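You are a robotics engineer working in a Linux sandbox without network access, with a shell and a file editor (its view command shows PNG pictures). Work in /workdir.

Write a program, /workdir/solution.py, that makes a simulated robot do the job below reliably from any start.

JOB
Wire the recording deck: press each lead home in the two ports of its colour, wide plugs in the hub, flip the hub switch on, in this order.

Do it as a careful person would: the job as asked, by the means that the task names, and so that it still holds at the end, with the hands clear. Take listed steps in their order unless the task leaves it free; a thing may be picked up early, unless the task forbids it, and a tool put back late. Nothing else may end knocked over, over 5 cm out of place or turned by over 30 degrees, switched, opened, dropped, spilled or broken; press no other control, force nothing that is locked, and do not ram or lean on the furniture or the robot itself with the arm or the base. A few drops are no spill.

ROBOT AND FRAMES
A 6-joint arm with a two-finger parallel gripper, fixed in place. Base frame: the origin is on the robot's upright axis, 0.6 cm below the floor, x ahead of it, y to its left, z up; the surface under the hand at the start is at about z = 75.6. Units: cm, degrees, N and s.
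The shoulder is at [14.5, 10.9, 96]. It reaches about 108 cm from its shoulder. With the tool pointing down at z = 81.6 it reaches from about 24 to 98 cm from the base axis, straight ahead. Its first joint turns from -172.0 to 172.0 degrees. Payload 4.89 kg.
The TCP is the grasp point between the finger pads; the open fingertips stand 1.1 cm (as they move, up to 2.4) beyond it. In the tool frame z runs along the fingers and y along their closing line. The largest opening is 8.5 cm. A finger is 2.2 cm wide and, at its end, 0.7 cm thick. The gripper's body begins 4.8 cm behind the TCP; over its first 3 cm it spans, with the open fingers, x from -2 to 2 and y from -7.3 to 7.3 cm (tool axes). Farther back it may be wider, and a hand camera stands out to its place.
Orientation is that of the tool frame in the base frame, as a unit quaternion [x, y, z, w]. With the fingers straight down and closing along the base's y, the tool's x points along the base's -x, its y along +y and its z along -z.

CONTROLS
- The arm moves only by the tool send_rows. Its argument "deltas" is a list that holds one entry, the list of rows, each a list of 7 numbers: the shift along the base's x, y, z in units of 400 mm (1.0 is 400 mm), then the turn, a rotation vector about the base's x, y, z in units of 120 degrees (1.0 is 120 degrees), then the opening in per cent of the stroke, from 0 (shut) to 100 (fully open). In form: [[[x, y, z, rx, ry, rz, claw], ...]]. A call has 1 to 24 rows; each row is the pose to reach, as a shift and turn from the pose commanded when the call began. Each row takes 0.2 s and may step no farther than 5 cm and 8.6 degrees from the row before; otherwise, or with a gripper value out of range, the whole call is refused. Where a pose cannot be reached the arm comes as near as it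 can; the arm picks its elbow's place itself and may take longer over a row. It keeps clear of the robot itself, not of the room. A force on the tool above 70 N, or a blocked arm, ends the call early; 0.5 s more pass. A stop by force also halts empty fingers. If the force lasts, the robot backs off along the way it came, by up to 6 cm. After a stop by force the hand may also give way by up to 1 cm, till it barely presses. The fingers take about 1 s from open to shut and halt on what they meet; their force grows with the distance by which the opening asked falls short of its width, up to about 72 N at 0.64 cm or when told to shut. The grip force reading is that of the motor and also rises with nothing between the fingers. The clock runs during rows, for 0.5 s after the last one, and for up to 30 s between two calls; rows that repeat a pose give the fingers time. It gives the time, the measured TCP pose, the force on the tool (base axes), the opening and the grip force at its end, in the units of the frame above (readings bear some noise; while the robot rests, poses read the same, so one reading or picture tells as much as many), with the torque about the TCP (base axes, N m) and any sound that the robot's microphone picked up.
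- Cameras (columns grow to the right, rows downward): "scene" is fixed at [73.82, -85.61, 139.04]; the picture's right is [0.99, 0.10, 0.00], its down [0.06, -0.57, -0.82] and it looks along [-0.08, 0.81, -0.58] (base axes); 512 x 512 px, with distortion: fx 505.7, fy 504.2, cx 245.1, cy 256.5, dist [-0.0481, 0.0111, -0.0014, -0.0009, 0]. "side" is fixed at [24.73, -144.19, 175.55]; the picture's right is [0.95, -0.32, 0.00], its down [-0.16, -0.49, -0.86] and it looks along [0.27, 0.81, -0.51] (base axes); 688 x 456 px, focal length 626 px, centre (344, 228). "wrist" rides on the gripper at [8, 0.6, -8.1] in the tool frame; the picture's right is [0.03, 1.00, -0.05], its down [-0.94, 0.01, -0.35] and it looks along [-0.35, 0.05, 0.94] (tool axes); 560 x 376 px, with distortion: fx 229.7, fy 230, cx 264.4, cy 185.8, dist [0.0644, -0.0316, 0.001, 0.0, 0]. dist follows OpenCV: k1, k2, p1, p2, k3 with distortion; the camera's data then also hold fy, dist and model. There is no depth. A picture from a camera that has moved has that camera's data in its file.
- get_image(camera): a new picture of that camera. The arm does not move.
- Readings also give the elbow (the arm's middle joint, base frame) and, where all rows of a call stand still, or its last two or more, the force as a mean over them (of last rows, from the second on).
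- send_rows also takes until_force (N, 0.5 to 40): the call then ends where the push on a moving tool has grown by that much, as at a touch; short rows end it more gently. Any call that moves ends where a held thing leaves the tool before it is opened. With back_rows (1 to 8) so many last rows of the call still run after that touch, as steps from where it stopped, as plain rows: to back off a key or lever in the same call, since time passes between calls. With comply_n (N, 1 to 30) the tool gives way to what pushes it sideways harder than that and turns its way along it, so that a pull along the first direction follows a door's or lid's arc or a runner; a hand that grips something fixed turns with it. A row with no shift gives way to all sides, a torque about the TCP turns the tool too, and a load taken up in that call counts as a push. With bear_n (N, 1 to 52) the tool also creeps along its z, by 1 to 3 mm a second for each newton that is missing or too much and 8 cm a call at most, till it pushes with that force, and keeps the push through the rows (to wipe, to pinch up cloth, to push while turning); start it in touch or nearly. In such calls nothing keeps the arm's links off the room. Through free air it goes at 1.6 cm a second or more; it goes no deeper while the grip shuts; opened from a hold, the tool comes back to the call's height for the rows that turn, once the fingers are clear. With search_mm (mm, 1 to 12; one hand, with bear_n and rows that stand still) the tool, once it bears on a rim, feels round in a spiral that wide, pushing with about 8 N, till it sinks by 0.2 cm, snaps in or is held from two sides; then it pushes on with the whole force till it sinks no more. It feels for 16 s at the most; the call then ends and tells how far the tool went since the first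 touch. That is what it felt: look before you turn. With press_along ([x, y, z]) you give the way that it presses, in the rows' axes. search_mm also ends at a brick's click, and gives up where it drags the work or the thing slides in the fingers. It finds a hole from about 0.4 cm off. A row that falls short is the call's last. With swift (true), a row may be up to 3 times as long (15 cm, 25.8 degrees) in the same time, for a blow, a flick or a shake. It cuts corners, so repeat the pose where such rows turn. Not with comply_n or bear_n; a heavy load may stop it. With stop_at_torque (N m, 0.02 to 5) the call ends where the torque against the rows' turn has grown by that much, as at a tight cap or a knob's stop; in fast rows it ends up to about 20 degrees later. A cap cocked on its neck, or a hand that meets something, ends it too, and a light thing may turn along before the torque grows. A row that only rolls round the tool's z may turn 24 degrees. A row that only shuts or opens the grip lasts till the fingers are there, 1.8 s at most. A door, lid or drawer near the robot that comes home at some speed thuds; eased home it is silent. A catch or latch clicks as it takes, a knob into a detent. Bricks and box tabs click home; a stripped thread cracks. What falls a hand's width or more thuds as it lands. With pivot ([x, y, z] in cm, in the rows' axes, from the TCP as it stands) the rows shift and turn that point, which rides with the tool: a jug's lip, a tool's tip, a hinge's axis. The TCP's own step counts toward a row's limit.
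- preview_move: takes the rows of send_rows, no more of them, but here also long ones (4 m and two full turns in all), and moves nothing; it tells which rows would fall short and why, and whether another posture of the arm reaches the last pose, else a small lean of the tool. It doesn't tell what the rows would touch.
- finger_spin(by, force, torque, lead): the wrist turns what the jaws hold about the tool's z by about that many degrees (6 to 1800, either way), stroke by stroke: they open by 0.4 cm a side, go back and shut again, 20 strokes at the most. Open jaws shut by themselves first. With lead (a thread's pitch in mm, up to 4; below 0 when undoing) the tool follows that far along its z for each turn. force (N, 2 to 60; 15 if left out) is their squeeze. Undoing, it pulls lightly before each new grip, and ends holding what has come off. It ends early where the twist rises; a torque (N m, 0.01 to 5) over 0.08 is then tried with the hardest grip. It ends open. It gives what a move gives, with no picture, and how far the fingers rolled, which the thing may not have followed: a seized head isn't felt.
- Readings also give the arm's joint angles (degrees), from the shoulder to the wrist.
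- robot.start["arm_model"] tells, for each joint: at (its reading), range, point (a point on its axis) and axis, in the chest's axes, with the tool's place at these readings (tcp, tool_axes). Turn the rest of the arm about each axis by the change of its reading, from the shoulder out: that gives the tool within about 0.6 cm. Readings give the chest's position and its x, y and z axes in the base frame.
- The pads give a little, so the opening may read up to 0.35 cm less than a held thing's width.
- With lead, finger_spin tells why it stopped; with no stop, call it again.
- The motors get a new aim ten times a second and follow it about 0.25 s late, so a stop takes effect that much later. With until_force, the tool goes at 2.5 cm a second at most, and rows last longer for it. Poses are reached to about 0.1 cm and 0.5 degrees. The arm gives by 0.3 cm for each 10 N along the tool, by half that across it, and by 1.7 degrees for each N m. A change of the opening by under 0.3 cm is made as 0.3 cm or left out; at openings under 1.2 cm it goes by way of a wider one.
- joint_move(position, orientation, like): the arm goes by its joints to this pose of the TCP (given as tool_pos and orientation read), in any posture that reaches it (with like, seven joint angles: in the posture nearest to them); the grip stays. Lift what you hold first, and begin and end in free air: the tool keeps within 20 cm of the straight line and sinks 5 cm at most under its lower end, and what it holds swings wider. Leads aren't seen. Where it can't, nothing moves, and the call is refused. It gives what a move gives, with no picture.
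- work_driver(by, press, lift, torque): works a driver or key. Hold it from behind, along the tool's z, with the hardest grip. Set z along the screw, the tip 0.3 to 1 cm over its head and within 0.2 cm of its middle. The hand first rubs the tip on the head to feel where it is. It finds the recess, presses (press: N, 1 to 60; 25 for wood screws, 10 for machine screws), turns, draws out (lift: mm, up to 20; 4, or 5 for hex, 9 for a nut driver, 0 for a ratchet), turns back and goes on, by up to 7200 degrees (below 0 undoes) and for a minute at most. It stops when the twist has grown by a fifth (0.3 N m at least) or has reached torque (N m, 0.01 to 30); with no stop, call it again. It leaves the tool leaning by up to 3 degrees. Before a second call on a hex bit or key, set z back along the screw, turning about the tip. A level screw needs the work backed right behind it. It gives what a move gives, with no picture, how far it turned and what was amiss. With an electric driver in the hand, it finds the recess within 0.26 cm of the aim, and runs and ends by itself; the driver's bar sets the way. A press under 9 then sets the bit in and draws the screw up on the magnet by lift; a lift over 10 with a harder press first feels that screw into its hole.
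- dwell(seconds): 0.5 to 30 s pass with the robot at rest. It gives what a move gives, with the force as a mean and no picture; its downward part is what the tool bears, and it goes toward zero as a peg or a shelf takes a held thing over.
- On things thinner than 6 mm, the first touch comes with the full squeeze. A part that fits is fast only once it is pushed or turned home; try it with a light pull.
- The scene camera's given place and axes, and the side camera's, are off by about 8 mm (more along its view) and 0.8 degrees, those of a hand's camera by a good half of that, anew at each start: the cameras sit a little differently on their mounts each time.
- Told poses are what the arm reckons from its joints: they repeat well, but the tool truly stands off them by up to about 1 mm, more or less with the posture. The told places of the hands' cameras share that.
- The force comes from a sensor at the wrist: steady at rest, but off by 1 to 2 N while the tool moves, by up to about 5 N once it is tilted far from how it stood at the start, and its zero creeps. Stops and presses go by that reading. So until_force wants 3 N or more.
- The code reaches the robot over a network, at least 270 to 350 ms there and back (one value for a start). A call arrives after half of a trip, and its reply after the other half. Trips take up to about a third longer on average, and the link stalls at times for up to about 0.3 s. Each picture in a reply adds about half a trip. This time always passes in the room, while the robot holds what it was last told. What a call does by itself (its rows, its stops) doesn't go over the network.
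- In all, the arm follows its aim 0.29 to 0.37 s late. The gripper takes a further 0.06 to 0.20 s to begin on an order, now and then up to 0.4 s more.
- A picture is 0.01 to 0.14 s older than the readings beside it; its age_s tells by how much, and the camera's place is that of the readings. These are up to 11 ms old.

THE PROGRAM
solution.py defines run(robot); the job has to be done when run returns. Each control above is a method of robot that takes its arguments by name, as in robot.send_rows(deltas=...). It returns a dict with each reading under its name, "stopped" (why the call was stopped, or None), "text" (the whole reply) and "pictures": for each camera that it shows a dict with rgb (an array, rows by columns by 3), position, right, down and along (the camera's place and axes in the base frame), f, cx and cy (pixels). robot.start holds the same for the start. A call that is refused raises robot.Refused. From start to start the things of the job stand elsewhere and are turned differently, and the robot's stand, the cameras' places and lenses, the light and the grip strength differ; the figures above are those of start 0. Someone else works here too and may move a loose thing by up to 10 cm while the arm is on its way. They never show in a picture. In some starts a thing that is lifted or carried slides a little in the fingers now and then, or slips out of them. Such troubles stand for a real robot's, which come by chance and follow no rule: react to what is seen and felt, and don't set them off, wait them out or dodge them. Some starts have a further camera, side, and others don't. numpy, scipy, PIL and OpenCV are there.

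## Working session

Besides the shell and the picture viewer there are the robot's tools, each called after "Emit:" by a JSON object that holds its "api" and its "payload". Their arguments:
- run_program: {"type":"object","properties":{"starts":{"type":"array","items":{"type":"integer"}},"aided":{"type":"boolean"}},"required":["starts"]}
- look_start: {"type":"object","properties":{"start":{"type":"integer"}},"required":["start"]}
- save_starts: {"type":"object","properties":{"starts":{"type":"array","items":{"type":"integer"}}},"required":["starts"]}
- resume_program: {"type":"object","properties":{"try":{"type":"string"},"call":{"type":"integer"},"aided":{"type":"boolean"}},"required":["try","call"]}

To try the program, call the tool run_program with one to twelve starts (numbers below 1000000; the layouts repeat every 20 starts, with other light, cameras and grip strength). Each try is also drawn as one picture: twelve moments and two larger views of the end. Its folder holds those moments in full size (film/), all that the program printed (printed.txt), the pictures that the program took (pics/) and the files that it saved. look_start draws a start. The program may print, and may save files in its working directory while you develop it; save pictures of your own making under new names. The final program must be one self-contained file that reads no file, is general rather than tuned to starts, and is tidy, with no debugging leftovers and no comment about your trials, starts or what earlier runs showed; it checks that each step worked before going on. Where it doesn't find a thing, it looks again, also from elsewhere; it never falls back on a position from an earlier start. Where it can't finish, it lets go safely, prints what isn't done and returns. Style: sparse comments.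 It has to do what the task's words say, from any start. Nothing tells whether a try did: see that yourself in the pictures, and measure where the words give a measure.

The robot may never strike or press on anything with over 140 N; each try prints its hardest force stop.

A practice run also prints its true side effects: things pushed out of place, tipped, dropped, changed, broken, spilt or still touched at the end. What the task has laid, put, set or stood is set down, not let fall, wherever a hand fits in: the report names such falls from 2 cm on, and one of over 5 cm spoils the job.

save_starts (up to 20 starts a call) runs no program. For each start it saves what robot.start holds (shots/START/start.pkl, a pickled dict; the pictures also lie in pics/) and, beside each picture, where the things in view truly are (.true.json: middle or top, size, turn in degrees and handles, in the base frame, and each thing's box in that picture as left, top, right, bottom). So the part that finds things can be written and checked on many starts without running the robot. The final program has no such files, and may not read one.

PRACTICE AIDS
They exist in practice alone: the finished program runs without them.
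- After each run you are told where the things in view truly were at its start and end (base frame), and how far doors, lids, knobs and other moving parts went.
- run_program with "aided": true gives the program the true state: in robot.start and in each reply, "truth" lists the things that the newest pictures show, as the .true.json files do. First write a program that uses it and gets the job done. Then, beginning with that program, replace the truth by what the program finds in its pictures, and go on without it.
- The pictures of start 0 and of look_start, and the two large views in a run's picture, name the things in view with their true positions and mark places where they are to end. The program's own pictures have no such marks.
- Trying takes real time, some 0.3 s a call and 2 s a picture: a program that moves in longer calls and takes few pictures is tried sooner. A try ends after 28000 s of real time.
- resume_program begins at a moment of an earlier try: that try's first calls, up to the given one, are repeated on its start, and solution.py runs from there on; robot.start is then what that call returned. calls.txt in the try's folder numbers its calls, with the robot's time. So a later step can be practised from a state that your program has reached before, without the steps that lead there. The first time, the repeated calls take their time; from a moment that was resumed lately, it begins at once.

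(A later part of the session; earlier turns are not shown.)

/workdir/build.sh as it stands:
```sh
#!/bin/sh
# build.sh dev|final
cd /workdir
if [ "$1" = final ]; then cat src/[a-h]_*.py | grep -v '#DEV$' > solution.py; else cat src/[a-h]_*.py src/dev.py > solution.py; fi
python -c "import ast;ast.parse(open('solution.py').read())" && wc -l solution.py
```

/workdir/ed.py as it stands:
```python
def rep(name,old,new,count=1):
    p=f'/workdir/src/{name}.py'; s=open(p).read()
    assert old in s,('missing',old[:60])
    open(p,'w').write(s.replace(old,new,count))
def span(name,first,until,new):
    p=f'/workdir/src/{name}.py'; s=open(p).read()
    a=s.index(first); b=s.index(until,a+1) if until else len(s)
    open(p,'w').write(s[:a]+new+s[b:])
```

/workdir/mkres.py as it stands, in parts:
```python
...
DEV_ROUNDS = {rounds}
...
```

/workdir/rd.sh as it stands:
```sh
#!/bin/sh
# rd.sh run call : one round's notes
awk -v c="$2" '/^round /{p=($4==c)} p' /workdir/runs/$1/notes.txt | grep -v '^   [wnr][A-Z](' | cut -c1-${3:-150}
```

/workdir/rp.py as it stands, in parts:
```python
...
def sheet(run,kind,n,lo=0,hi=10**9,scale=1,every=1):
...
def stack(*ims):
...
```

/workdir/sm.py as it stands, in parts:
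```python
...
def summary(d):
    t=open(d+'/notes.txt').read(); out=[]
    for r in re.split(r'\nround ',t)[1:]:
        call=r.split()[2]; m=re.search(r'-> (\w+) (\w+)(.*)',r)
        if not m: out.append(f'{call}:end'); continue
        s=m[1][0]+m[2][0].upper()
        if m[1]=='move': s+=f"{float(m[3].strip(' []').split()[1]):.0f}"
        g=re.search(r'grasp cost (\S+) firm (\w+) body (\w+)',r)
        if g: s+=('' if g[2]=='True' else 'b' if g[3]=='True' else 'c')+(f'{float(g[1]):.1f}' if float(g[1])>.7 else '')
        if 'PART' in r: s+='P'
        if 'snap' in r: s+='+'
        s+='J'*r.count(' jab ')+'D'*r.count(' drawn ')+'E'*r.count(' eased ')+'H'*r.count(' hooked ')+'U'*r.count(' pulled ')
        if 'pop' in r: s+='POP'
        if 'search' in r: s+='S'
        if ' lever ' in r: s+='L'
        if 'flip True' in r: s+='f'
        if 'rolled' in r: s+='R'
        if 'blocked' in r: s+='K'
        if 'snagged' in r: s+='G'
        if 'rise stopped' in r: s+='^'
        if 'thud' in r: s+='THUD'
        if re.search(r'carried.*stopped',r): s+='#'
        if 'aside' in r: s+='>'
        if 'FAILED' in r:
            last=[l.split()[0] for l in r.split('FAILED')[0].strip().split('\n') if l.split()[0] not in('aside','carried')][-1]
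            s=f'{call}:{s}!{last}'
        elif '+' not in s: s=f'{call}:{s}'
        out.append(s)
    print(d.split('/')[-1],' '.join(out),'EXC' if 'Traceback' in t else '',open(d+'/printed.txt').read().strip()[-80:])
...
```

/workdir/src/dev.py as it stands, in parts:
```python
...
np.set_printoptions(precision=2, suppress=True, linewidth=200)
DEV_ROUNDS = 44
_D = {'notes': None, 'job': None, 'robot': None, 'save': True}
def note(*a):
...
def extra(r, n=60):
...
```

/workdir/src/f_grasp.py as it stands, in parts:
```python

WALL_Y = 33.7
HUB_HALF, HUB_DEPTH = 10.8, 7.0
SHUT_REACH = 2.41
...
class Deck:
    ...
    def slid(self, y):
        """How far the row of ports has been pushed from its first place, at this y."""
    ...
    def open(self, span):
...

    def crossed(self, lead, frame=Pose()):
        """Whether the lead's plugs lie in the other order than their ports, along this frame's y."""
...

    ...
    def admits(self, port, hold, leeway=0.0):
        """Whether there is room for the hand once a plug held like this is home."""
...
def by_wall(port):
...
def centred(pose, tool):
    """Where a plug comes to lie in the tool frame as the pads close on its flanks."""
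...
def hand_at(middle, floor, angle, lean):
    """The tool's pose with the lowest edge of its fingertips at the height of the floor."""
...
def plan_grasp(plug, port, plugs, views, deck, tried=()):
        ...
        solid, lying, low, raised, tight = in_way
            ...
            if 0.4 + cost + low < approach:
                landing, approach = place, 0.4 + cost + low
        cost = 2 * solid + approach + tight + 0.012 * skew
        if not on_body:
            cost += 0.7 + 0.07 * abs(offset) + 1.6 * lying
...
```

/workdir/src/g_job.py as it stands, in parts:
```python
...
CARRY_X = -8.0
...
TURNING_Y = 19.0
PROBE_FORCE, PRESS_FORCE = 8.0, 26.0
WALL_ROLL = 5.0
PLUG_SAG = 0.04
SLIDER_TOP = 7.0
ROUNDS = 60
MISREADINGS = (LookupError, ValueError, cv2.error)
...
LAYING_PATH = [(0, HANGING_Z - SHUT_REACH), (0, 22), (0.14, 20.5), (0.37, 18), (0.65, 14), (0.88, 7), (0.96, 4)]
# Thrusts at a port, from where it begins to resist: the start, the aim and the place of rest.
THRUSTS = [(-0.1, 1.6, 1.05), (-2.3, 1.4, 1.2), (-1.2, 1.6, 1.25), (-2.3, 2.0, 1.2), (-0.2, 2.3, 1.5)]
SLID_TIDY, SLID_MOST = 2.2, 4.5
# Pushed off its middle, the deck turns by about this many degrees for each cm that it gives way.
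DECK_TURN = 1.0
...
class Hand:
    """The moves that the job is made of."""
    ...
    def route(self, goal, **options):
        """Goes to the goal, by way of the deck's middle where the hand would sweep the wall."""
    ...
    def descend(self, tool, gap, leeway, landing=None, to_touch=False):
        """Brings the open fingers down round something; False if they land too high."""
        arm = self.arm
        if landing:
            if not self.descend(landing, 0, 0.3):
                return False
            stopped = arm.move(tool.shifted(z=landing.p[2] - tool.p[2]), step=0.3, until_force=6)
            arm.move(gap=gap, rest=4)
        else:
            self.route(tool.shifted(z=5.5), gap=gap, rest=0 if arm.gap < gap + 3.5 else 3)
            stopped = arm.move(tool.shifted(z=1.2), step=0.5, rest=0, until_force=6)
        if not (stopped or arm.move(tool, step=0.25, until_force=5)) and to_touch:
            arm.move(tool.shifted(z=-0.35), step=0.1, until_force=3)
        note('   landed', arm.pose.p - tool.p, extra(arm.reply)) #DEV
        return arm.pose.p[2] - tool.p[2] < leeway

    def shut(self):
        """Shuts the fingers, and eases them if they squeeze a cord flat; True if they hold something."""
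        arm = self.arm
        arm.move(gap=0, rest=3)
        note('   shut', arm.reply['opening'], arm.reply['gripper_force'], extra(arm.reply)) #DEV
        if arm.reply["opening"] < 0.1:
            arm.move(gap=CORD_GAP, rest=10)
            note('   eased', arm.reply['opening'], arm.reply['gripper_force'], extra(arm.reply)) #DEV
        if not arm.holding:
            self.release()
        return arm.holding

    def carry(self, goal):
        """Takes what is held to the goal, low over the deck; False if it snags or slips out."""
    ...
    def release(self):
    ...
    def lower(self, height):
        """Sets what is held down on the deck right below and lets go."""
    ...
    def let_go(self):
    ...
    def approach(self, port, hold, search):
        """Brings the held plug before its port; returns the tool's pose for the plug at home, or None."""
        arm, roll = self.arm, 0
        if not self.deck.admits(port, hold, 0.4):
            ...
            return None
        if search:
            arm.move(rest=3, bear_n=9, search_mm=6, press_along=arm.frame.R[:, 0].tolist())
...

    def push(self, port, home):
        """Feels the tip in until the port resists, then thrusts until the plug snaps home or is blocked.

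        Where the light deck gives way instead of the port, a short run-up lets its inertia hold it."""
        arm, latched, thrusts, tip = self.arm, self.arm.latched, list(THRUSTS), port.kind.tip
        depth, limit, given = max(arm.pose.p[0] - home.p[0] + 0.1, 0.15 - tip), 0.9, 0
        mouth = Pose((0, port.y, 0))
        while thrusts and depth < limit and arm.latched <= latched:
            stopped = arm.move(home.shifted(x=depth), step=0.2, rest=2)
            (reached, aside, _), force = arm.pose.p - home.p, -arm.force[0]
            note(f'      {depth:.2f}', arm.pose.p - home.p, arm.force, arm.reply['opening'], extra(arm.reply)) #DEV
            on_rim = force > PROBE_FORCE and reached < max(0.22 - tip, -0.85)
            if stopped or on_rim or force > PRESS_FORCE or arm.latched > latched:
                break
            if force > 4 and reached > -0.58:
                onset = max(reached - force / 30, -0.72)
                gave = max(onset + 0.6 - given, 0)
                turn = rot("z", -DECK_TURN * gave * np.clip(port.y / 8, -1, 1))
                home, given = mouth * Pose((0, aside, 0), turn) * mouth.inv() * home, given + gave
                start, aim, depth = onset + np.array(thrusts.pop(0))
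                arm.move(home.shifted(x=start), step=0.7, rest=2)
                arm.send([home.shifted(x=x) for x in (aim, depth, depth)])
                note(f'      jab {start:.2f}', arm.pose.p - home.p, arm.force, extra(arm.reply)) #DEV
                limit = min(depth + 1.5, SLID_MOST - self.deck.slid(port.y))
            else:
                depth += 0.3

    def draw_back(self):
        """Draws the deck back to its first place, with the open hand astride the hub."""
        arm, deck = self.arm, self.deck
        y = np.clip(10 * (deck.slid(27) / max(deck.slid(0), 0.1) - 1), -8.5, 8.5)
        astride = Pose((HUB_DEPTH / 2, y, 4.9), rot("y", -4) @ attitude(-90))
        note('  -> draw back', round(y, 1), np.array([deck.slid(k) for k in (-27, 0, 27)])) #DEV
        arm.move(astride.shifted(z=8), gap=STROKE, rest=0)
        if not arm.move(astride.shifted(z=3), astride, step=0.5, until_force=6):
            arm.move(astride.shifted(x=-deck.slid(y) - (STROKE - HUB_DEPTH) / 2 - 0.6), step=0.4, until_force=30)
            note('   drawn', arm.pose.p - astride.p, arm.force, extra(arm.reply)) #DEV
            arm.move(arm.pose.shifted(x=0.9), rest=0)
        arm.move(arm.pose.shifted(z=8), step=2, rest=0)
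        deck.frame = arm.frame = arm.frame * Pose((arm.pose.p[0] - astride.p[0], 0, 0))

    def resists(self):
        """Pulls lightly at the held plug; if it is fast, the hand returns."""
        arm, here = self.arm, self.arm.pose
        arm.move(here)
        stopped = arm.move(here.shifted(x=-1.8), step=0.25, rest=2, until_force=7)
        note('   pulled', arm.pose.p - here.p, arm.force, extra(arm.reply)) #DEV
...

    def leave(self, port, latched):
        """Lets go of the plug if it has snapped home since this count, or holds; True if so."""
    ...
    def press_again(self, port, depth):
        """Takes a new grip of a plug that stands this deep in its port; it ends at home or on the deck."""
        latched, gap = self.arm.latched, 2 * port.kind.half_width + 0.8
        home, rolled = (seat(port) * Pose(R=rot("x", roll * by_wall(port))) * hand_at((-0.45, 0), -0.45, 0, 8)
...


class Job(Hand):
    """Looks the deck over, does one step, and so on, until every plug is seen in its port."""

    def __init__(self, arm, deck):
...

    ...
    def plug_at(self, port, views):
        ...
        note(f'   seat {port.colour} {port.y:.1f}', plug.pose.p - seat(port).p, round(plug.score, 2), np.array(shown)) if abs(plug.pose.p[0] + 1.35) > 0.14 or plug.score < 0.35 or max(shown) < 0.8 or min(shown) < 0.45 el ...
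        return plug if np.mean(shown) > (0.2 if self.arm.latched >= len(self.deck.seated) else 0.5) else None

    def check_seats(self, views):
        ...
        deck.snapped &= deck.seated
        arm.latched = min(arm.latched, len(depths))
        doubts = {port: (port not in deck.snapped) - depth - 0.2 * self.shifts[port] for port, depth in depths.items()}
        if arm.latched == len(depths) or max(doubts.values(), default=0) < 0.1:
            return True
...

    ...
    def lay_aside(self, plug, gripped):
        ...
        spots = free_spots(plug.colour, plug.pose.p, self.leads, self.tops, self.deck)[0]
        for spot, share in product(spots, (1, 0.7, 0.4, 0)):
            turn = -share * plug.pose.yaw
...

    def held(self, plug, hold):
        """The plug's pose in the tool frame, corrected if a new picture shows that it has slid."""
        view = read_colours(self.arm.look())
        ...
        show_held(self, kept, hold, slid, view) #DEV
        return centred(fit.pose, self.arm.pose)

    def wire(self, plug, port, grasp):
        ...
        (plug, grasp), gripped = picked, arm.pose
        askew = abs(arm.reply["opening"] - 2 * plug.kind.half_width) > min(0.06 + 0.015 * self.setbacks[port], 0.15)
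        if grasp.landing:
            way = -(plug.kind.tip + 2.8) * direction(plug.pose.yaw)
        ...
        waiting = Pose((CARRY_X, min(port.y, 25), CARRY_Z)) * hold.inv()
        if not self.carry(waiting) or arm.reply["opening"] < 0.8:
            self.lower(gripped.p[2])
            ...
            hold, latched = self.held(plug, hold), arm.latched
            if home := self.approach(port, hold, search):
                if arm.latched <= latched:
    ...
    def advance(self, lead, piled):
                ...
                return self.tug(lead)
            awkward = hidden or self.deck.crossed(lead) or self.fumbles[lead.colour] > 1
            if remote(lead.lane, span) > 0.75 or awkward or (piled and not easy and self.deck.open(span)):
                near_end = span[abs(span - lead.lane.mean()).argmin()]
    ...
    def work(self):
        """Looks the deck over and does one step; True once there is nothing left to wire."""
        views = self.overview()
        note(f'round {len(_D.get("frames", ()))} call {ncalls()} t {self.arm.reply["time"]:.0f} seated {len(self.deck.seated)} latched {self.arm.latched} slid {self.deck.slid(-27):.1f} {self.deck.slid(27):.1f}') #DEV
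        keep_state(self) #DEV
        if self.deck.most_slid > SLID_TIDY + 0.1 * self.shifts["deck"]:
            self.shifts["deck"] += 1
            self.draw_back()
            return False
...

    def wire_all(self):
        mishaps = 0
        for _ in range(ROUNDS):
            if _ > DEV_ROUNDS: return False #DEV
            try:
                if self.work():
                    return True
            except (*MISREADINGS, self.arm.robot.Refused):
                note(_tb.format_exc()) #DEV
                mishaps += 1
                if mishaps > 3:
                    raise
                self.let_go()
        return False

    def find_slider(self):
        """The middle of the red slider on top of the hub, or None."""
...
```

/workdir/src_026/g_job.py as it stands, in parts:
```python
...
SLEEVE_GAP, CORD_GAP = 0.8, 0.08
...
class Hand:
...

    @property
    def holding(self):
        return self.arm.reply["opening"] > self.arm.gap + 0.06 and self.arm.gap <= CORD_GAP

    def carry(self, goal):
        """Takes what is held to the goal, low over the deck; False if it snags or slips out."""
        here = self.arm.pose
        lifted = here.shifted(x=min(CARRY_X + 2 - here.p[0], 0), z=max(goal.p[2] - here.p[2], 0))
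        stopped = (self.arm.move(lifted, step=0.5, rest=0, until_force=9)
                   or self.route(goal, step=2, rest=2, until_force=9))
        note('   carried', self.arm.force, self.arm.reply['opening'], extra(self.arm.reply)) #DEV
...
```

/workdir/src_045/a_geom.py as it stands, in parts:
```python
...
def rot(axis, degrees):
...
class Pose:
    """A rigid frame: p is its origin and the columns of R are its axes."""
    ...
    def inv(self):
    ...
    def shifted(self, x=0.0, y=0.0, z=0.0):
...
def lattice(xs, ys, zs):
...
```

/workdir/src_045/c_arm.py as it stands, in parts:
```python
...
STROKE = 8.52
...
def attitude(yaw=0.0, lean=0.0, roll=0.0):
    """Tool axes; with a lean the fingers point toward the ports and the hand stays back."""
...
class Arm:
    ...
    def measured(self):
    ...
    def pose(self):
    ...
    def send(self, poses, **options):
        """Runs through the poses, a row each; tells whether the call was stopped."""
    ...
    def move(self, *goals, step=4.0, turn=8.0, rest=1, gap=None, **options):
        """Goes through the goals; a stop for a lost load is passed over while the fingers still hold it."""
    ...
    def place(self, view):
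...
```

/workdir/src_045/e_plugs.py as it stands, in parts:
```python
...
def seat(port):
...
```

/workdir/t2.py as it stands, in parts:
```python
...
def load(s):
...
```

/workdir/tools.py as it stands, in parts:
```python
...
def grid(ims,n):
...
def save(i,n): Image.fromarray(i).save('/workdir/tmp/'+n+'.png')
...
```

View /workdir/tmp/a.png

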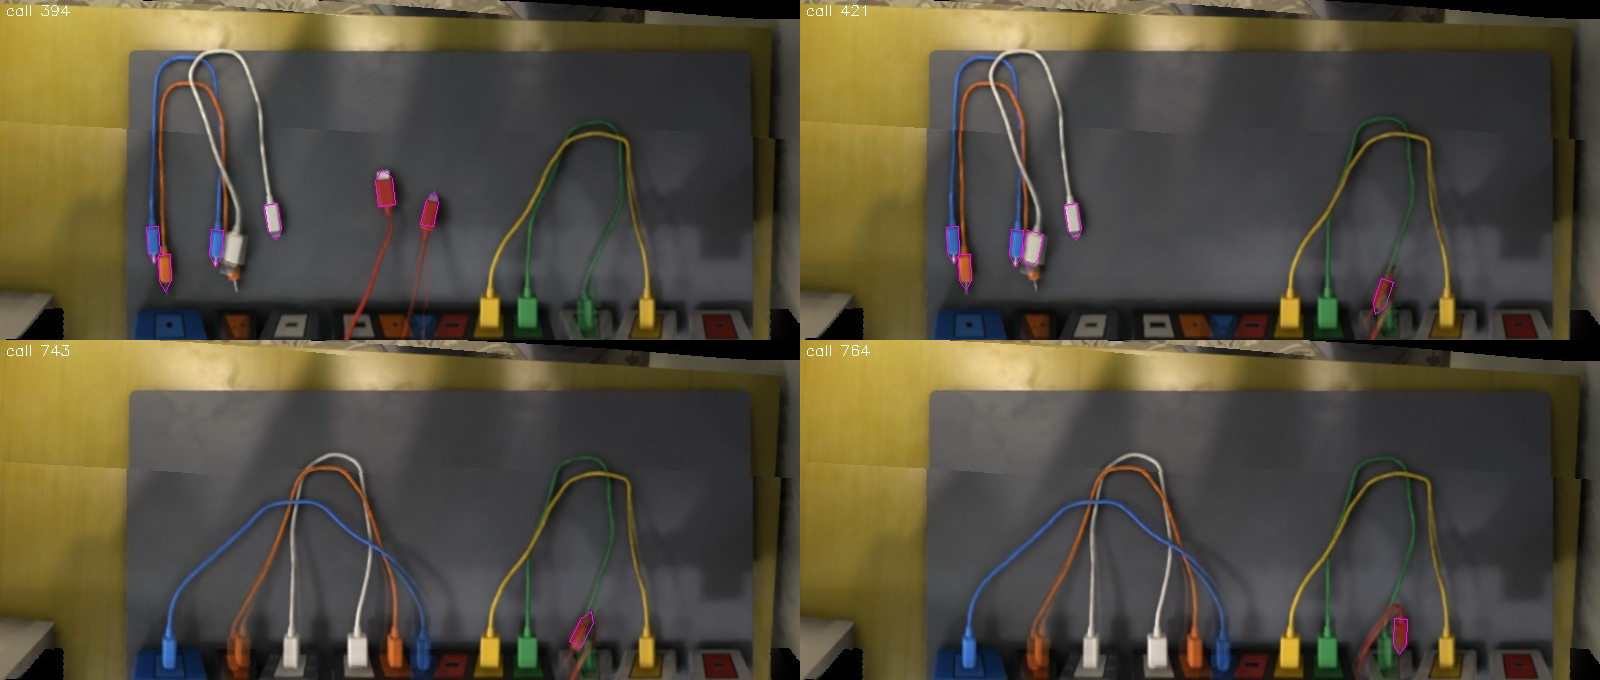

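```bash
cd /workdir && ./build.sh dev && python - <<'E'
from rp import *
a=sheet('049_start42','grasp',6,1031,1202); b=sheet('049_start44','grasp',6,876,1000)
c=grid([np.array(Image.open('runs/049_start42/d1031_round.jpg')),np.array(Image.open('runs/049_start44/d0876_round.jpg'))],2)
save(stack(a,b,c),'a') if True else 0
E
for c in 1031 1058 1082 1106; do ./rd.sh 049_start42 $c | grep -A6 -- '->'; done; for c in 876 900 924; do ./rd.sh 049_start44 $c | grep -A6 -- '->'; done
```

```text
1941 solution.py
  -> round blue to -1.7
   close [ 0.03  0.04 -0.  ] -1 0.84
   grasp cost 0.87 firm True body True gap 3.13 PART [ 0.1 -0.6  1.4] [-0.73 -0.16  0.22] skew 25 lean 8 z 0.78 
   landed [ 0.02 -0.08  0.06] ['stops so far: 1, the hardest at 70 N']
   landed [-0.01 -0.04  0.86] ['stops so far: 1, the hardest at 70 N', 'stopped in row 6: the force on the tool changed by as much a']
   FAILED
   rise stopped [-0.39  0.54 -0.3 ] ['stops so far: 1, the hardest at 70 N', 'stopped in row 3: the force on the tool changed by as much a']
  -> round blue to -1.7
   close [0.04 0.06 0.  ] -1 0.82
   grasp cost 1.52 firm True body True gap 3.03 PART [-1.1 -1.2  1.2] [-0.75 -0.11  0.11] skew 25 lean 2 z 0.55 
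   landed [ 0.03 -0.07 -0.01] ['stops so far: 1, the hardest at 70 N']
   landed [-0.48 -0.75  1.23] ['stops so far: 1, the hardest at 70 N']
   FAILED
  shift [0. 0. 0.] [0. 0. 0.] 22 8
  -> round blue to -1.7
   close [0.09 0.07 0.  ] -3 0.78
   grasp cost 2.34 firm True body True gap 3.13 PART [-1.  -1.8  1.2] [-0.73 -0.16  0.11] skew 25 lean 2 z 0.55 
   landed [-0.02 -0.07  0.03] ['stops so far: 1, the hardest at 70 N']
   landed [-0.45 -0.99  1.27] ['stops so far: 1, the hardest at 70 N']
   FAILED
  shift [0.2  0.2  0.16] [0.2  0.14 0.14] 31 22
  -> round blue to -1.7
   close [ 0.05 -0.02  0.  ] -1 0.75
   grasp cost 3.67 firm True body True gap 2.67 PART [-1.2 -1.7  1.4] [-0.44 -0.05  0.22] skew 12 lean 8 z 0.76 
   landed [-0.02  0.02 -0.01] ['stops so far: 1, the hardest at 70 N']
   landed [-0.65 -0.92  1.51] ['stops so far: 1, the hardest at 70 N']
   FAILED
  shift [0. 0. 0.] [0. 0. 0.] 30 14
  -> round blue to -1.7
   close [ 0.09  0.04 -0.  ] 0 0.54
   grasp cost 0.95 firm True body True gap 3.11 PART [-0.1 -1.9  1.2] [-0.41 -0.1   0.22] skew 25 lean 8 z 0.55 
   landed [ 0.03 -0.    0.05] 
   landed [-0.04 -1.    1.23] 
   FAILED
  shift [0. 0. 0.] [0. 0. 0.] 22 15
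  -> round blue to -1.7
   close [ 0.09  0.03 -0.  ] 0 0.7
   grasp cost 2.45 firm True body True gap 3.23 PART [-0.7 -2.2  1.2] [-0.12 -0.06  0.11] skew 25 lean 2 z 0.55 
   landed [ 0.04 -0.04  0.03] 
   landed [-0.43 -1.3   1.23] 
   FAILED
  shift [0. 0. 0.] [0. 0. 0.] 21 11
  -> round blue to -1.7
   close [ 0.1   0.02 -0.  ] 0 0.78
   grasp cost 4.04 firm True body True gap 2.61 PART [-0.5 -1.9  1.2] [-0.78 -0.09  0.22] skew 12 lean 8 z 0.55 
   landed [ 0.03  0.07 -0.02] 
   landed [-0.23 -0.82  1.21] 
   FAILED
  shift [0. 0. 0.] [-0.  0. -0.] 18 11
```

View /workdir/tmp/a.png

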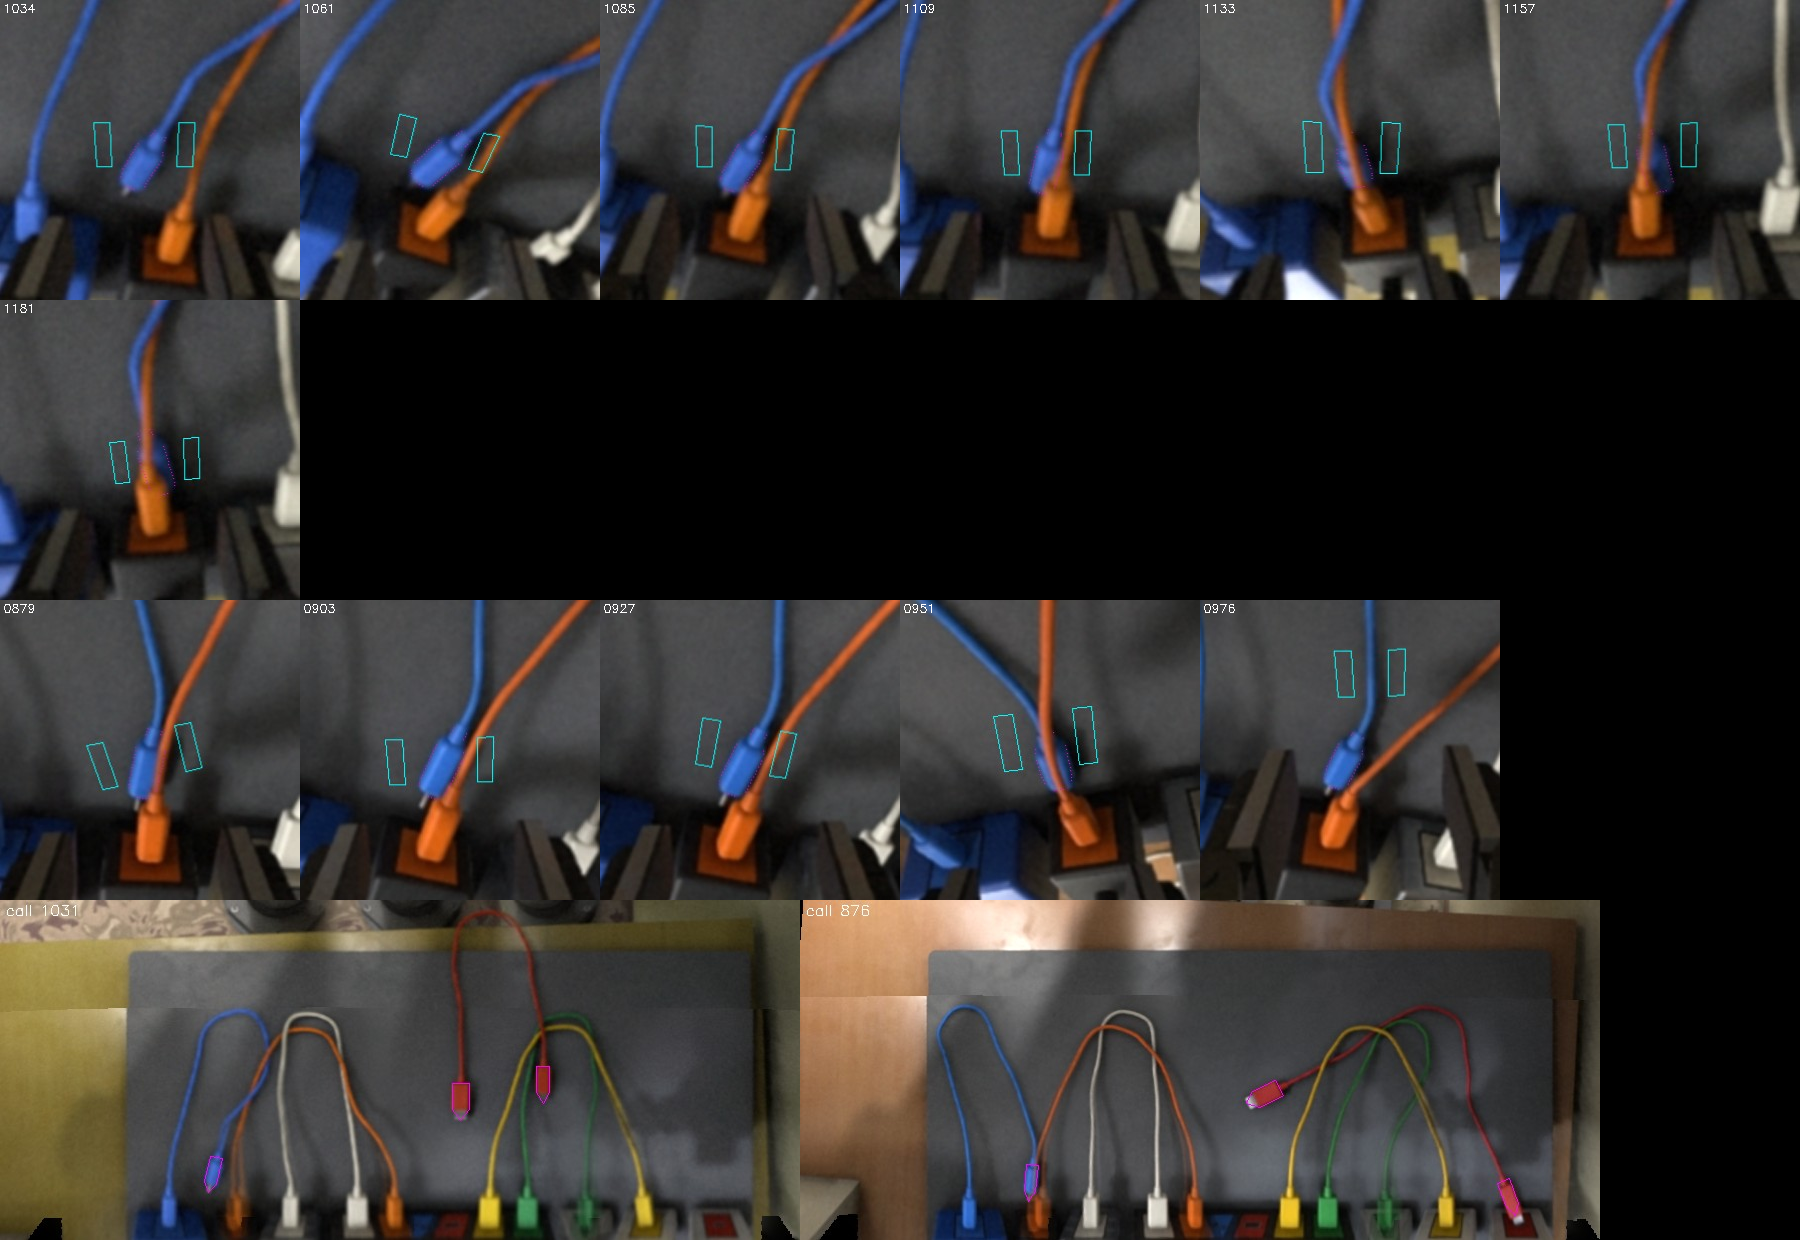

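```bash
cd /workdir && python - <<'E'
import glob,re,pickle,numpy as np
rows=[]
for d in sorted(glob.glob('runs/04[59]*')+glob.glob('runs/038*')):
    try: t=open(d+'/notes.txt').read(); C=pickle.load(open(d+'/cal.pkl','rb'))
    except: continue
    for r in re.split(r'\nround ',t)[1:]:
        if 'PART' not in r: continue
        c=int(r.split()[2]); seated=[C['ports'][k][1] for f in C['frames'] if f[0]==c for k in f[3]]
        o=[(float(m[3]),np.array(m[1].split(),float),m[2]) for m in re.finditer(r'   \w+ \[(.*?)\] (\S+) score \S+ grasp \S+ cost (\S+)',r)]
        _,p,yaw=min(o,key=lambda x:x[0])
        dy=min((p[1]-y for y in seated),key=abs) if seated else 99
        rows.append((round(float(np.hypot(p[0]+3.7,dy)),1),p[0],round(dy,1),yaw,d[5:],c,re.search(r'PART (\[.*?\])',r)[1],'shut' in r))
for r in sorted(rows): print(*r)
E
grep -n "SLEEVE_END\|BODY_HALF =\|PAD_HALF\b.*=" src/[a-e]*.py | head; sed -n 1,40p src/e_plugs.py; grep -n "Kind(" src/*.py
```

```text
0.6 -3.27 -0.4 -6 049_start44 876 [-0.1 -1.9  1.2] False
0.6 -3.25 -0.4 -6 049_start44 924 [-0.5 -1.9  1.2] False
0.7 -3.19 -0.4 -6 049_start44 948 [-0.3 -1.5  1.2] False
0.7 -3.17 -0.4 -6 049_start44 900 [-0.7 -2.2  1.2] False
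0.9 -4.23 -0.7 13 038_start31 652 [-1.1 -0.9  1.2] True
1.0 -4.37 -0.8 11 038_start31 627 [-0.5 -1.   1.2] False
1.2 -2.55 -0.5 -4 049_start42 1106 [-1.2 -1.7  1.4] False
1.3 -2.49 -0.4 -3 049_start42 1130 [-0.5 -1.7  1.2] False
1.4 -4.83 0.9 -11 049_start42 830 [-0.6  0.7  1.2] True
1.4 -2.46 -0.7 -7 049_start42 1082 [-1.  -1.8  1.2] False
1.4 -2.43 0.6 11 049_start42 1154 [-1.4  1.5  1.4] False
1.5 -3.3 1.4 3 045_start35 820 [-0.   0.3  1. ] True
1.5 -2.65 -1.0 -8 049_start42 1058 [-1.1 -1.2  1.2] False
1.6 -2.15 0.2 8 049_start42 1178 [-1.4 -2.4  1.2] False
1.8 -4.37 -1.6 -27 045_start35 1089 [-0.7 -0.3  1. ] True
2.0 -5.45 -1.0 8 049_start45 935 [ 0.1 -0.6  1.2] True
2.1 -5.24 -1.5 -9 049_start40 705 [0.  0.  1.2] True
2.2 -4.04 -2.2 -13 049_start42 1031 [ 0.1 -0.6  1.4] False
2.4 -6.12 0.2 25 045_start37 709 [-0.  -1.7  1.2] True
2.5 -6.01 1.0 9 045_start34 837 [ 0.3 -2.4  1.2] True
2.6 -6.03 -1.1 -4 045_start33 728 [-0.  -0.3  1.2] True
2.8 -6.27 -1.0 5 049_start46 1050 [ 0.  -0.3  1.2] True
3.1 -6.79 -0.6 4 049_start41 619 [ 0.  -0.6  1.2] True
3.3 -6.83 -0.9 -8 049_start47 757 [ 0. -0.  1.] True
3.4 -6.58 -1.8 -2 049_start47 853 [0.  0.  1.2] True
3.9 -7.36 1.5 29 045_start35 1045 [-0.1 -2.8  1.2] True
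4.7 -2.25 4.5 11 049_start47 337 [-1.2 -1.1  1. ] True
5.4 -7.73 -3.5 -41 049_start46 845 [-2.5  0.4  1.4] True
6.3 -2.0 6.0 36 049_start45 993 [-1.   0.5  1. ] True
7.1 -4.39 -7.1 8 045_start37 566 [-0.7  0.2  1.2] True
8.1 -5.17 -7.9 -14 038_start4 240 [0.5 2.  1. ] True
8.3 -2.97 8.2 25 045_start32 298 [-1.4 -1.5  1. ] True
8.6 -12.24 -0.6 86 038_start31 367 [ 0.4 -0.4  1. ] True
9.3 -12.96 1.1 -54 038_start31 723 [-1.6 -0.3  1. ] True
9.4 -8.54 -8.1 9 038_start7 229 [-0.   0.3  0.6] True
10.3 -13.84 1.6 -100 045_start35 946 [-0.6 -0.   0.9] True
12.1 -2.77 12.1 11 038_start30 268 [-0.8  0.4  1. ] True
12.6 -4.73 -12.6 -34 049_start44 707 [-0.3 -0.5  1.2] True
99.2 -9.31 99 26 045_start38 453 [-0.5 -0.6  1. ] True
src/d_ports.py:6:PAD_HALF = 1.1
src/e_plugs.py:13:BODY_HALF = 1.3
src/e_plugs.py:14:SLEEVE_END = -2.1
src/e_plugs.py:129:            box(SLEEVE_END - 0.5, -BODY_HALF, 0.33 + grow, 0.3 + grow),


Kind = namedtuple("Kind", "name half_width half_height rounding tip tip_half_width")
WIDE = Kind("wide", 0.85, 0.45, 0.15, 1.0, 0.6)
NARROW = Kind("narrow", 0.65, 0.45, 0.15, 0.8, 0.42)
JACK = Kind("round", 0.6, 0.55, 0.33, 1.5, 0.18)
BARREL = Kind("round", 0.6, 0.55, 0.33, 1.0, 0.25)
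LEADS = {"red": (WIDE, NARROW), "orange": (JACK, JACK), "yellow": (WIDE, NARROW),
         "green": (WIDE, NARROW), "blue": (BARREL, BARREL), "white": (WIDE, NARROW)}
HUES = {"red": (-35, 12), "orange": (12, 33), "yellow": (33, 68), "green": (90, 165),
        "blue": (195, 250)}
WARM_HUES = (3, 21, 45)
BODY_HALF = 1.3
SLEEVE_END = -2.1

# A plug's frame lies in the middle of its body, x toward its metal tip.
Plug = namedtuple("Plug", "colour kind pose score")
Port = namedtuple("Port", "colour kind y")
# A lead's lane is the range of y that it takes up in front of the ports.
Lead = namedtuple("Lead", "colour plugs ends cord lane")


def seat(port):
    return Pose((-BODY_HALF - 0.05, port.y, PORT_Z))


def on_ground(points):
    """The points of the plate, or of the table beside it, that lie under these."""
    x, y, _ = np.moveaxis(points, -1, 0)
    beside = (abs(y) > DECK_SIZE[1] / 2 + 0.2) | (x < NEAR_EDGE - 0.2)
    return np.stack([x, y, -DECK_THICK * beside], -1)


def flat(pose):
    return Pose(on_ground(pose.p), rot("z", pose.yaw))


def ramp(values, low, high):
    return np.clip((values - low) / (high - low), 0, 1)

src/e_plugs.py:4:WIDE = Kind("wide", 0.85, 0.45, 0.15, 1.0, 0.6)
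src/e_plugs.py:5:NARROW = Kind("narrow", 0.65, 0.45, 0.15, 0.8, 0.42)
src/e_plugs.py:6:JACK = Kind("round", 0.6, 0.55, 0.33, 1.5, 0.18)
src/e_plugs.py:7:BARREL = Kind("round", 0.6, 0.55, 0.33, 1.0, 0.25)
```

```bash
cd /workdir && cp -r src src_049 && python - <<'E'
from ed import *
rep('f_grasp','''WALL_Y = 33.7
HUB_HALF, HUB_DEPTH = 10.8, 7.0''','''WALL_Y, WALL_ROOM = 33.7, 1.6
HUB_HALF, HUB_DEPTH = 10.8, 6.8''')
rep('f_grasp','''    @property
    def most_slid(self):
        return max(self.slid(port.y) for port in self.ports)
''','''    @property
    def way_back(self):
        """The move that takes the deck to its working place, which leaves the hand room by the wall."""
        return (self.to_first_frame * self.frame).inv() * Pose((0, -WALL_ROOM, 0))

    def astray(self, slack):
        ends = lattice(0, [port.y for port in self.ports], 0)
        x, y, _ = (self.way_back(ends) - ends).T
        return abs(x).max() > 2.2 + slack / 3 or abs(y[-1]) > 0.8 + slack
''')
rep('f_grasp','''    def crossed(self''','''    def hems(self, place):
        """Whether the stiff sleeve of a seated plug is close by this place."""
        return place[0] > -5.2 and any(abs(place[1] - port.y) < 2.4 for port in self.seated)

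    def crossed(self''')
rep('f_grasp','''                landing, approach = place, 0.4 + cost + low
''','''                landing, approach = place, 0.4 + cost + low
            approach += 3 * deck.hems(ground((*middle, 0)))
''')
span('g_job','PROBE_FORCE, PRESS','PLUG_SAG','''WALL_ROLL = 3.5
''')
span('g_job','# Thrusts at a port','# Pushed off its','''# The rows of a thrust, from where the port begins to resist. The arm lags, so it gets only a part of the way.
SHOVE, KICK = (1.6, 1.05, 1.05), (4.7, 0, 1.2, 1.2)
SLID_MOST = 4.2
''')
span('g_job','    def shut(self)','        if not arm.holding:','''    def shut(self):
        """Shuts the fingers, and eases them on a cord, which creeps out of a hard grip; True if they hold something."""
        arm = self.arm
        arm.move(gap=0, rest=3)
        note('   shut', arm.reply['opening'], arm.reply['gripper_force'], extra(arm.reply)) #DEV
        if arm.reply["opening"] < (0.35 if arm.reply["gripper_force"] > 35 else 0.1):
            arm.move(gap=CORD_GAP, rest=10)
            note('   eased', arm.reply['opening'], arm.reply['gripper_force'], extra(arm.reply)) #DEV
''')
span('g_job','        arm, roll = self.arm, 0','        if search:','''        arm = self.arm
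        if not self.deck.admits(port, hold, 0.4):
            return None
        for roll in (0, by_wall(port) * WALL_ROLL):
            home = seat(port) * Pose((0, 0, PLUG_SAG), rot("x", roll)) * hold.inv()
            before = home.shifted(x=-port.kind.tip - 0.4)
            above = before.shifted(x=-0.3, z=max(arm.pose.p[2] - before.p[2], 0))
            if not arm.move(above, before, step=0.5, until_force=5):
                break
            note('   blocked', arm.pose.p - before.p, arm.force, extra(arm.reply)) #DEV
            arm.move(above.shifted(x=-0.7, y=-by_wall(port)), step=0.5, rest=3)
            arm.aim = arm.measured()
        else:
            return None
''')
span('g_job','    def push(self','    def resists(self','''    def push(self, port, home):
        """Feels the tip in until the port resists, then thrusts until the plug snaps home or is blocked.

        The deck slides away from a slow push; against a brief one its inertia holds it."""
        arm, latched, thrusts, tip = self.arm, self.arm.latched, [SHOVE, KICK, KICK, KICK], port.kind.tip
        depth, limit, given = max(arm.pose.p[0] - home.p[0] + 0.1, 0.15 - tip), 0.9, 0
        mouth = Pose((0, port.y, 0))
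        while depth < limit and arm.latched <= latched:
            stopped = arm.move(home.shifted(x=depth), step=0.2, rest=2)
            reached, force = arm.pose.p[0] - home.p[0], -arm.force[0]
            note(f'      {depth:.2f}', arm.pose.p - home.p, arm.force, arm.reply['opening'], extra(arm.reply)) #DEV
            on_rim = force > 8 and reached < max(0.22 - tip, -0.85)
            if stopped or on_rim or not (thrusts and arm.holding) or arm.latched > latched:
                break
            if force > (4 if reached > -0.58 else 14):
                onset = max(reached - min(force / 30, 0.3), -0.72)
                gave = max(onset + 0.6 - given, 0)
                turn = rot("z", -DECK_TURN * gave * np.clip(port.y / 8, -1, 1))
                home, given = mouth * Pose(R=turn) * mouth.inv() * home, given + gave
                rows = onset + np.array(thrusts.pop(0))
                arm.move(home.shifted(x=onset - 0.1), step=0.7, rest=2)
                stopped = arm.send([home.shifted(x=x) for x in rows])
                note(f'      jab {onset:.2f}', arm.pose.p - home.p, arm.force, extra(arm.reply)) #DEV
                if stopped:
                    break
                depth, limit = rows[-1], min(rows[-1] + 1.5, SLID_MOST - self.deck.slid(port.y))
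            else:
                depth += 0.3

    def slide_deck(self):
        """Grips the hub and slides the deck to its working place."""
        arm, deck = self.arm, self.deck
        y = np.clip(4 + 3 * (deck.slid(27) - deck.slid(-27)), -8.5, 8.5)
        astride = Pose((HUB_DEPTH / 2, y, 5.2), attitude(-90))
        note('  -> slide deck', round(y, 1), np.array([deck.slid(k) for k in (-27, 0, 27)]), deck.way_back.p) #DEV
        self.route(astride.shifted(z=8), gap=STROKE, rest=0)
        if not arm.move(astride.shifted(z=3), astride, step=0.5, until_force=6) and self.shut():
            gripped = aim = arm.pose
            for _ in range(3):
                aim = deck.way_back * gripped * arm.pose.inv() * aim
                stopped = arm.move(aim, step=0.3, turn=0.7, rest=2, until_force=40)
                note('   drawn', arm.pose.p - gripped.p, arm.force, arm.reply['opening'], extra(arm.reply)) #DEV
                if stopped or np.linalg.norm(arm.force) > 45:
                    break
            arm.move(arm.pose, step=0.5)
            moved = arm.pose * gripped.inv()
            deck.frame = arm.frame = arm.frame * Pose(moved.p * (1, 1, 0), rot("z", moved.yaw))
        arm.move(gap=STROKE, rest=3)
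        arm.move(arm.pose.shifted(z=8), step=2, rest=0)

''')
span('g_job','''        arm = self.arm
        if arm.latched <= latched and not self.resists():''','        self.release()','''        arm = self.arm
        arm.move(arm.pose)
        if arm.latched <= latched and not self.resists():
            return False
''')
rep('g_job','''        arm.move(here)
        stopped = arm.move(here.shifted(x=-1.8)''','''        stopped = arm.move(here.shifted(x=-1.8)''')
span('g_job','        latched, gap = self.arm.latched, 2','\n\nclass Job','''        arm, deck, latched, gap = self.arm, self.deck, self.arm.latched, 2 * port.kind.half_width + 0.8
        home = seat(port) * Pose(R=rot("x", by_wall(port))) * hand_at((-0.45, 0), -0.45, 0, 8)
        if not self.descend(home.shifted(x=depth), gap, 0.3):
            return
        if not self.shut():
            deck.seated.discard(port)
            return
        if depth < -0.35 or port not in deck.snapped or not self.resists():
            self.push(port, home)
        if not self.leave(port, latched):
            deck.seated.discard(port)
            self.carry(Pose((CARRY_X, min(port.y, 25), home.p[2]), home.R))
            self.lower(SHUT_REACH + 0.2)
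''')
rep('g_job','arm, deck, latched, gap = self.arm, self.deck, self.arm.latched,','deck, latched, gap = self.deck, self.arm.latched,')
rep('g_job','''        return plug if np.mean(shown) > (0.2 if self.arm.latched >= len(self.deck.seated) else 0.5) else None''',
'''        if self.arm.latched >= len(self.deck.seated):
            return plug if np.mean(shown) > 0.2 else None
        return plug if np.mean(shown) > 0.5 and plug.score > 0.3 else None''')
rep('g_job','''        if arm.latched == len(depths) or max(doubts.values(), default=0) < 0.1:''','''        if arm.latched == len(depths) or max(doubts.values()) < (0.1 if deck.vacant else -0.1):''')
rep('g_job','''        """The plug's pose in the tool frame, corrected if a new picture shows that it has slid."""''','''        """The plug's pose in the tool frame, corrected if a new picture shows that it has slid; None if it is gone."""''')
rep('g_job','''        return centred(fit.pose, self.arm.pose)
''','''        return centred(fit.pose, self.arm.pose) if max(kept.score, slid.score) > 0.05 else None
''')
span('g_job','        askew = abs(','        if grasp.landing:','''        width, leeway = 2 * plug.kind.half_width, min(0.06 + 0.015 * self.setbacks[port], 0.15)
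        least = 2 * plug.kind.half_height if plug.kind.name == "round" else width
        askew = not least - leeway < arm.reply["opening"] < width + leeway
''')
span('g_job','        if not self.carry(waiting) or','            if home := ','''        arrived = self.carry(waiting) and arm.reply["opening"] > 0.8
        for search in (False, True) if arrived else ():
            hold, latched = self.held(plug, hold), arm.latched
            if not hold:
                break
''')
rep('g_job','''        for spot, share in product(spots, (1, 0.7, 0.4, 0)):''','''        for spot, share in product(spots if self.arm.holding else (), (1, 0.7, 0.4, 0)):''')
rep('g_job','''            awkward = hidden or self.deck.crossed(lead) or self.fumbles[lead.colour] > 1
''','''            averted = any(abs(plug.pose.yaw) > 135 for plug in lead.plugs)
            awkward = hidden or averted or self.deck.crossed(lead) or self.fumbles[lead.colour] > 1
''')
rep('g_job','''        if self.deck.most_slid > SLID_TIDY + 0.1 * self.shifts["deck"]:
            self.shifts["deck"] += 1
            self.draw_back()''','''        if self.deck.astray(0.2 * self.shifts["deck"]):
            self.shifts["deck"] += 1
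            self.slide_deck()''')
rep('g_job','''{self.deck.slid(27):.1f}') #DEV''','''{self.deck.slid(27):.1f} room {WALL_ROOM + self.deck.way_back((0, 27.5, 0))[1] - 27.5:.1f}') #DEV''')
rep('dev','DEV_ROUNDS = 44','DEV_ROUNDS = 50')
E
./build.sh dev && python lint.py; sed -n '/def wire(self/,/def pinch/p' src/g_job.py
```

```text
1967 solution.py
undefined set() set()
unused ['__call__', 'leverage', '__mul__', 'tell', '__getattr__']
long [406, 1184, 1533, 1582, 1671, 1751, 1891, 1902, 1916, 1923, 1926, 1929, 1945, 1948, 1953]
    def wire(self, plug, port, grasp):
        """One go at a plug: it ends in its port or on the deck. True if that was the plan."""
        arm = self.arm
        picked = self.pick(plug, port, grasp)
        if not picked:
            return False
        (plug, grasp), gripped = picked, arm.pose
        width, leeway = 2 * plug.kind.half_width, min(0.06 + 0.015 * self.setbacks[port], 0.15)
        least = 2 * plug.kind.half_height if plug.kind.name == "round" else width
        askew = not least - leeway < arm.reply["opening"] < width + leeway
        if grasp.landing:
            way = -(plug.kind.tip + 2.8) * direction(plug.pose.yaw)
            arm.move(gripped.shifted(*way, 0.2), step=0.4, rest=0, until_force=6)
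        if askew or not grasp.firm:
            self.lay_aside(plug, gripped)
            return not grasp.firm
        hold = centred(plug.pose, gripped)
        waiting = Pose((CARRY_X, min(port.y, 25), CARRY_Z)) * hold.inv()
        arrived = self.carry(waiting) and arm.reply["opening"] > 0.8
        for search in (False, True) if arrived else ():
            hold, latched = self.held(plug, hold), arm.latched
            if not hold:
                break
            if home := self.approach(port, hold, search):
                if arm.latched <= latched:
                    self.push(port, home)
                deck_gave = arm.pose.p[0] > home.p[0] + 1
                if self.leave(port, latched):
                    return True
            arm.move(arm.pose.shifted(x=-1), waiting, step=1, rest=2)
            if not arm.holding or (home and deck_gave):
                break
        self.lay_aside(plug, gripped)
        return False

    def pinch(self, lead, wish):
```

```bash
cd /workdir && python - <<'E'
from ed import *
rep('g_job','arm.latched = min(arm.latched, len(depths))','arm.latched = np.clip(arm.latched, 0, len(depths))')
span('g_job','    def wire_all(self)','    def find_slider','''    def wire_all(self):
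        mishaps = 0
        for _ in range(ROUNDS):
            if _ > DEV_ROUNDS: return False #DEV
            try:
                if self.work():
                    break
            except (*MISREADINGS, self.arm.robot.Refused):
                note(_tb.format_exc()) #DEV
                mishaps += 1
                if mishaps > 3:
                    raise
                self.let_go()
        return not self.deck.vacant

''')
E
cat > src/x20.py <<'E'
_push = Hand.push
def push3(self, port, home):
    arm = self.arm; latched = arm.latched
    _push(self, port, home)
    if arm.latched > latched and len(self.deck.seated) >= 6 and port.colour == 'yellow':
        arm.move(arm.pose, rest=2); o = arm.pose
        arm.move(o.shifted(x=-0.1), rest=2)
        arm.send([o.shifted(x=x) for x in KICK]); note('   TESTKICK', arm.pose.p - o.p, arm.force, extra(arm.reply, 120))
Hand.push = push3
E
python mkres.py x20 6 049_start42:357 049_start47:605; sed -i "s/'D'\*r.count(' drawn ')/'D'*(' drawn ' in r)/" sm.py
```

```text
1967 solution.py
```

Emit:
{"api": "resume_program", "payload": {"try": "049_start47", "call": 604, "aided": true}}

```text
start 47: the program ran to its end; ended at 1804 s after 226 calls; force stops 0; side effects: the hand isn't clear of rd yellow a; picture: runs/054_start47/film.png
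truly, at the start (base frame, cm): red lead middle [63.4, 5.5, 76.1]; wide red plug middle [75.0, 4.0, 76.1], turned -107.0 degrees; narrow red plug middle [72.6, 2.3, 76.1], turned -84.0 degrees; yellow lead middle [64.3, 35.6, 75.9]; wide yellow plug middle [73.7, 33.2, 76.1], turned -149.0 degrees; narrow yellow plug middle [73.6, 28.7, 76.1], turned -124.0 degrees; green lead middle [58.6, -19.6, 75.9]; wide green plug middle [69.3, -15.8, 76.1], turned -92.0 degrees; narrow green plug middle [68.3, -22.0, 76.1], turned -45.0 degrees; white lead middle [63.1, 10.0, 76.0]; wide white plug middle [74.1, 13.4, 76.1], turned -70.0 degrees; narrow white plug middle [73.3, 10.4, 76.1], turned -89.0 degrees; orange lead middle [59.4, -4.4, 75.9]; round orange plug middle [70.9, -3.1, 76.2], turned -100.0 degrees; round orange plug middle [68.7, -9.4, 76.2], turned -139.0 degrees; blue lead middle [64.0, 18.1, 75.9]
truly, at the end (base frame, cm): red lead middle [61.5, 15.0, 76.0]; wide red plug middle [64.2, 4.6, 76.1], turned 14.0 degrees; narrow red plug middle [61.3, 4.4, 76.1], turned -9.0 degrees; yellow lead middle [59.5, 23.4, 76.0]; wide yellow plug middle [70.7, 24.8, 76.1], turned 110.0 degrees; narrow yellow plug middle [69.1, 26.0, 76.1], turned 123.0 degrees; green lead middle [68.2, 15.8, 77.4]; wide green plug middle [78.8, 14.6, 78.1], turned 95.0 degrees; narrow green plug middle [78.7, 20.8, 78.1], turned 90.0 degrees; white lead middle [68.3, -6.0, 77.2]; wide white plug middle [78.9, -2.2, 78.1], turned -89.0 degrees; narrow white plug middle [78.9, -8.2, 78.1], turned -90.0 degrees; orange lead middle [68.7, -7.3, 77.3]; round orange plug middle [79.2, 1.2, 78.1], turned -89.0 degrees; round orange plug middle [79.3, -14.2, 78.1], turned -90.0 degrees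; blue lead middle [62.3, -19.4, 75.9]
```

Emit:
{"api": "resume_program", "payload": {"try": "049_start42", "call": 356, "aided": true}}

```text
start 42: the program ran to its end; ended at 1310 s after 229 calls; force stops 0; side effects: the hand isn't clear of rd white a; picture: runs/055_start42/film.png
truly, at the start (base frame, cm): red lead middle [72.7, -12.0, 76.0]; wide red plug middle [82.3, -5.8, 76.2], turned -57.0 degrees; narrow red plug middle [81.9, -8.4, 76.2], turned -44.0 degrees; yellow lead middle [75.0, 17.0, 76.0]; wide yellow plug middle [85.8, 20.1, 76.2], turned -81.0 degrees; narrow yellow plug middle [85.7, 15.7, 76.2], turned -93.0 degrees; green lead middle [67.8, -31.7, 76.0]; wide green plug middle [78.8, -28.3, 76.2], turned -68.0 degrees; narrow green plug middle [78.1, -36.6, 76.2], turned -103.0 degrees; white lead middle [69.7, 0.0, 76.0]; wide white plug middle [80.4, -2.1, 76.2], turned -110.0 degrees; narrow white plug middle [79.8, -4.0, 76.2], turned -99.0 degrees; orange lead middle [66.3, -20.9, 76.0]; round orange plug middle [79.7, -21.2, 76.3], turned -106.0 degrees; round orange plug middle [72.2, -25.8, 76.3], turned -69.0 degrees; blue lead middle [72.9, 6.0, 76.0]
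truly, at the end (base frame, cm): red lead middle [66.3, 0.9, 76.2]; wide red plug middle [76.3, -4.9, 76.2], turned 76.0 degrees; narrow red plug middle [77.6, 3.6, 76.2], turned 79.0 degrees; yellow lead middle [75.2, 5.1, 77.3]; wide yellow plug middle [84.3, -4.1, 78.1], turned 81.0 degrees; narrow yellow plug middle [86.5, 11.6, 78.1], turned 85.0 degrees; green lead middle [74.5, 3.6, 77.0]; wide green plug middle [84.8, -0.7, 78.1], turned 81.0 degrees; narrow green plug middle [85.5, 5.3, 78.1], turned 82.0 degrees; white lead middle [67.8, -20.1, 76.6]; wide white plug middle [82.3, -17.5, 78.2], turned -99.0 degrees; narrow white plug middle [68.7, -33.7, 76.3], turned -143.0 degrees; orange lead middle [58.8, -32.0, 76.1]; round orange plug middle [71.4, -29.6, 76.3], turned -106.0 degrees; round orange plug middle [67.1, -37.7, 76.3], turned -76.0 degrees; blue lead middle [61.9, -31.0, 76.0]
```

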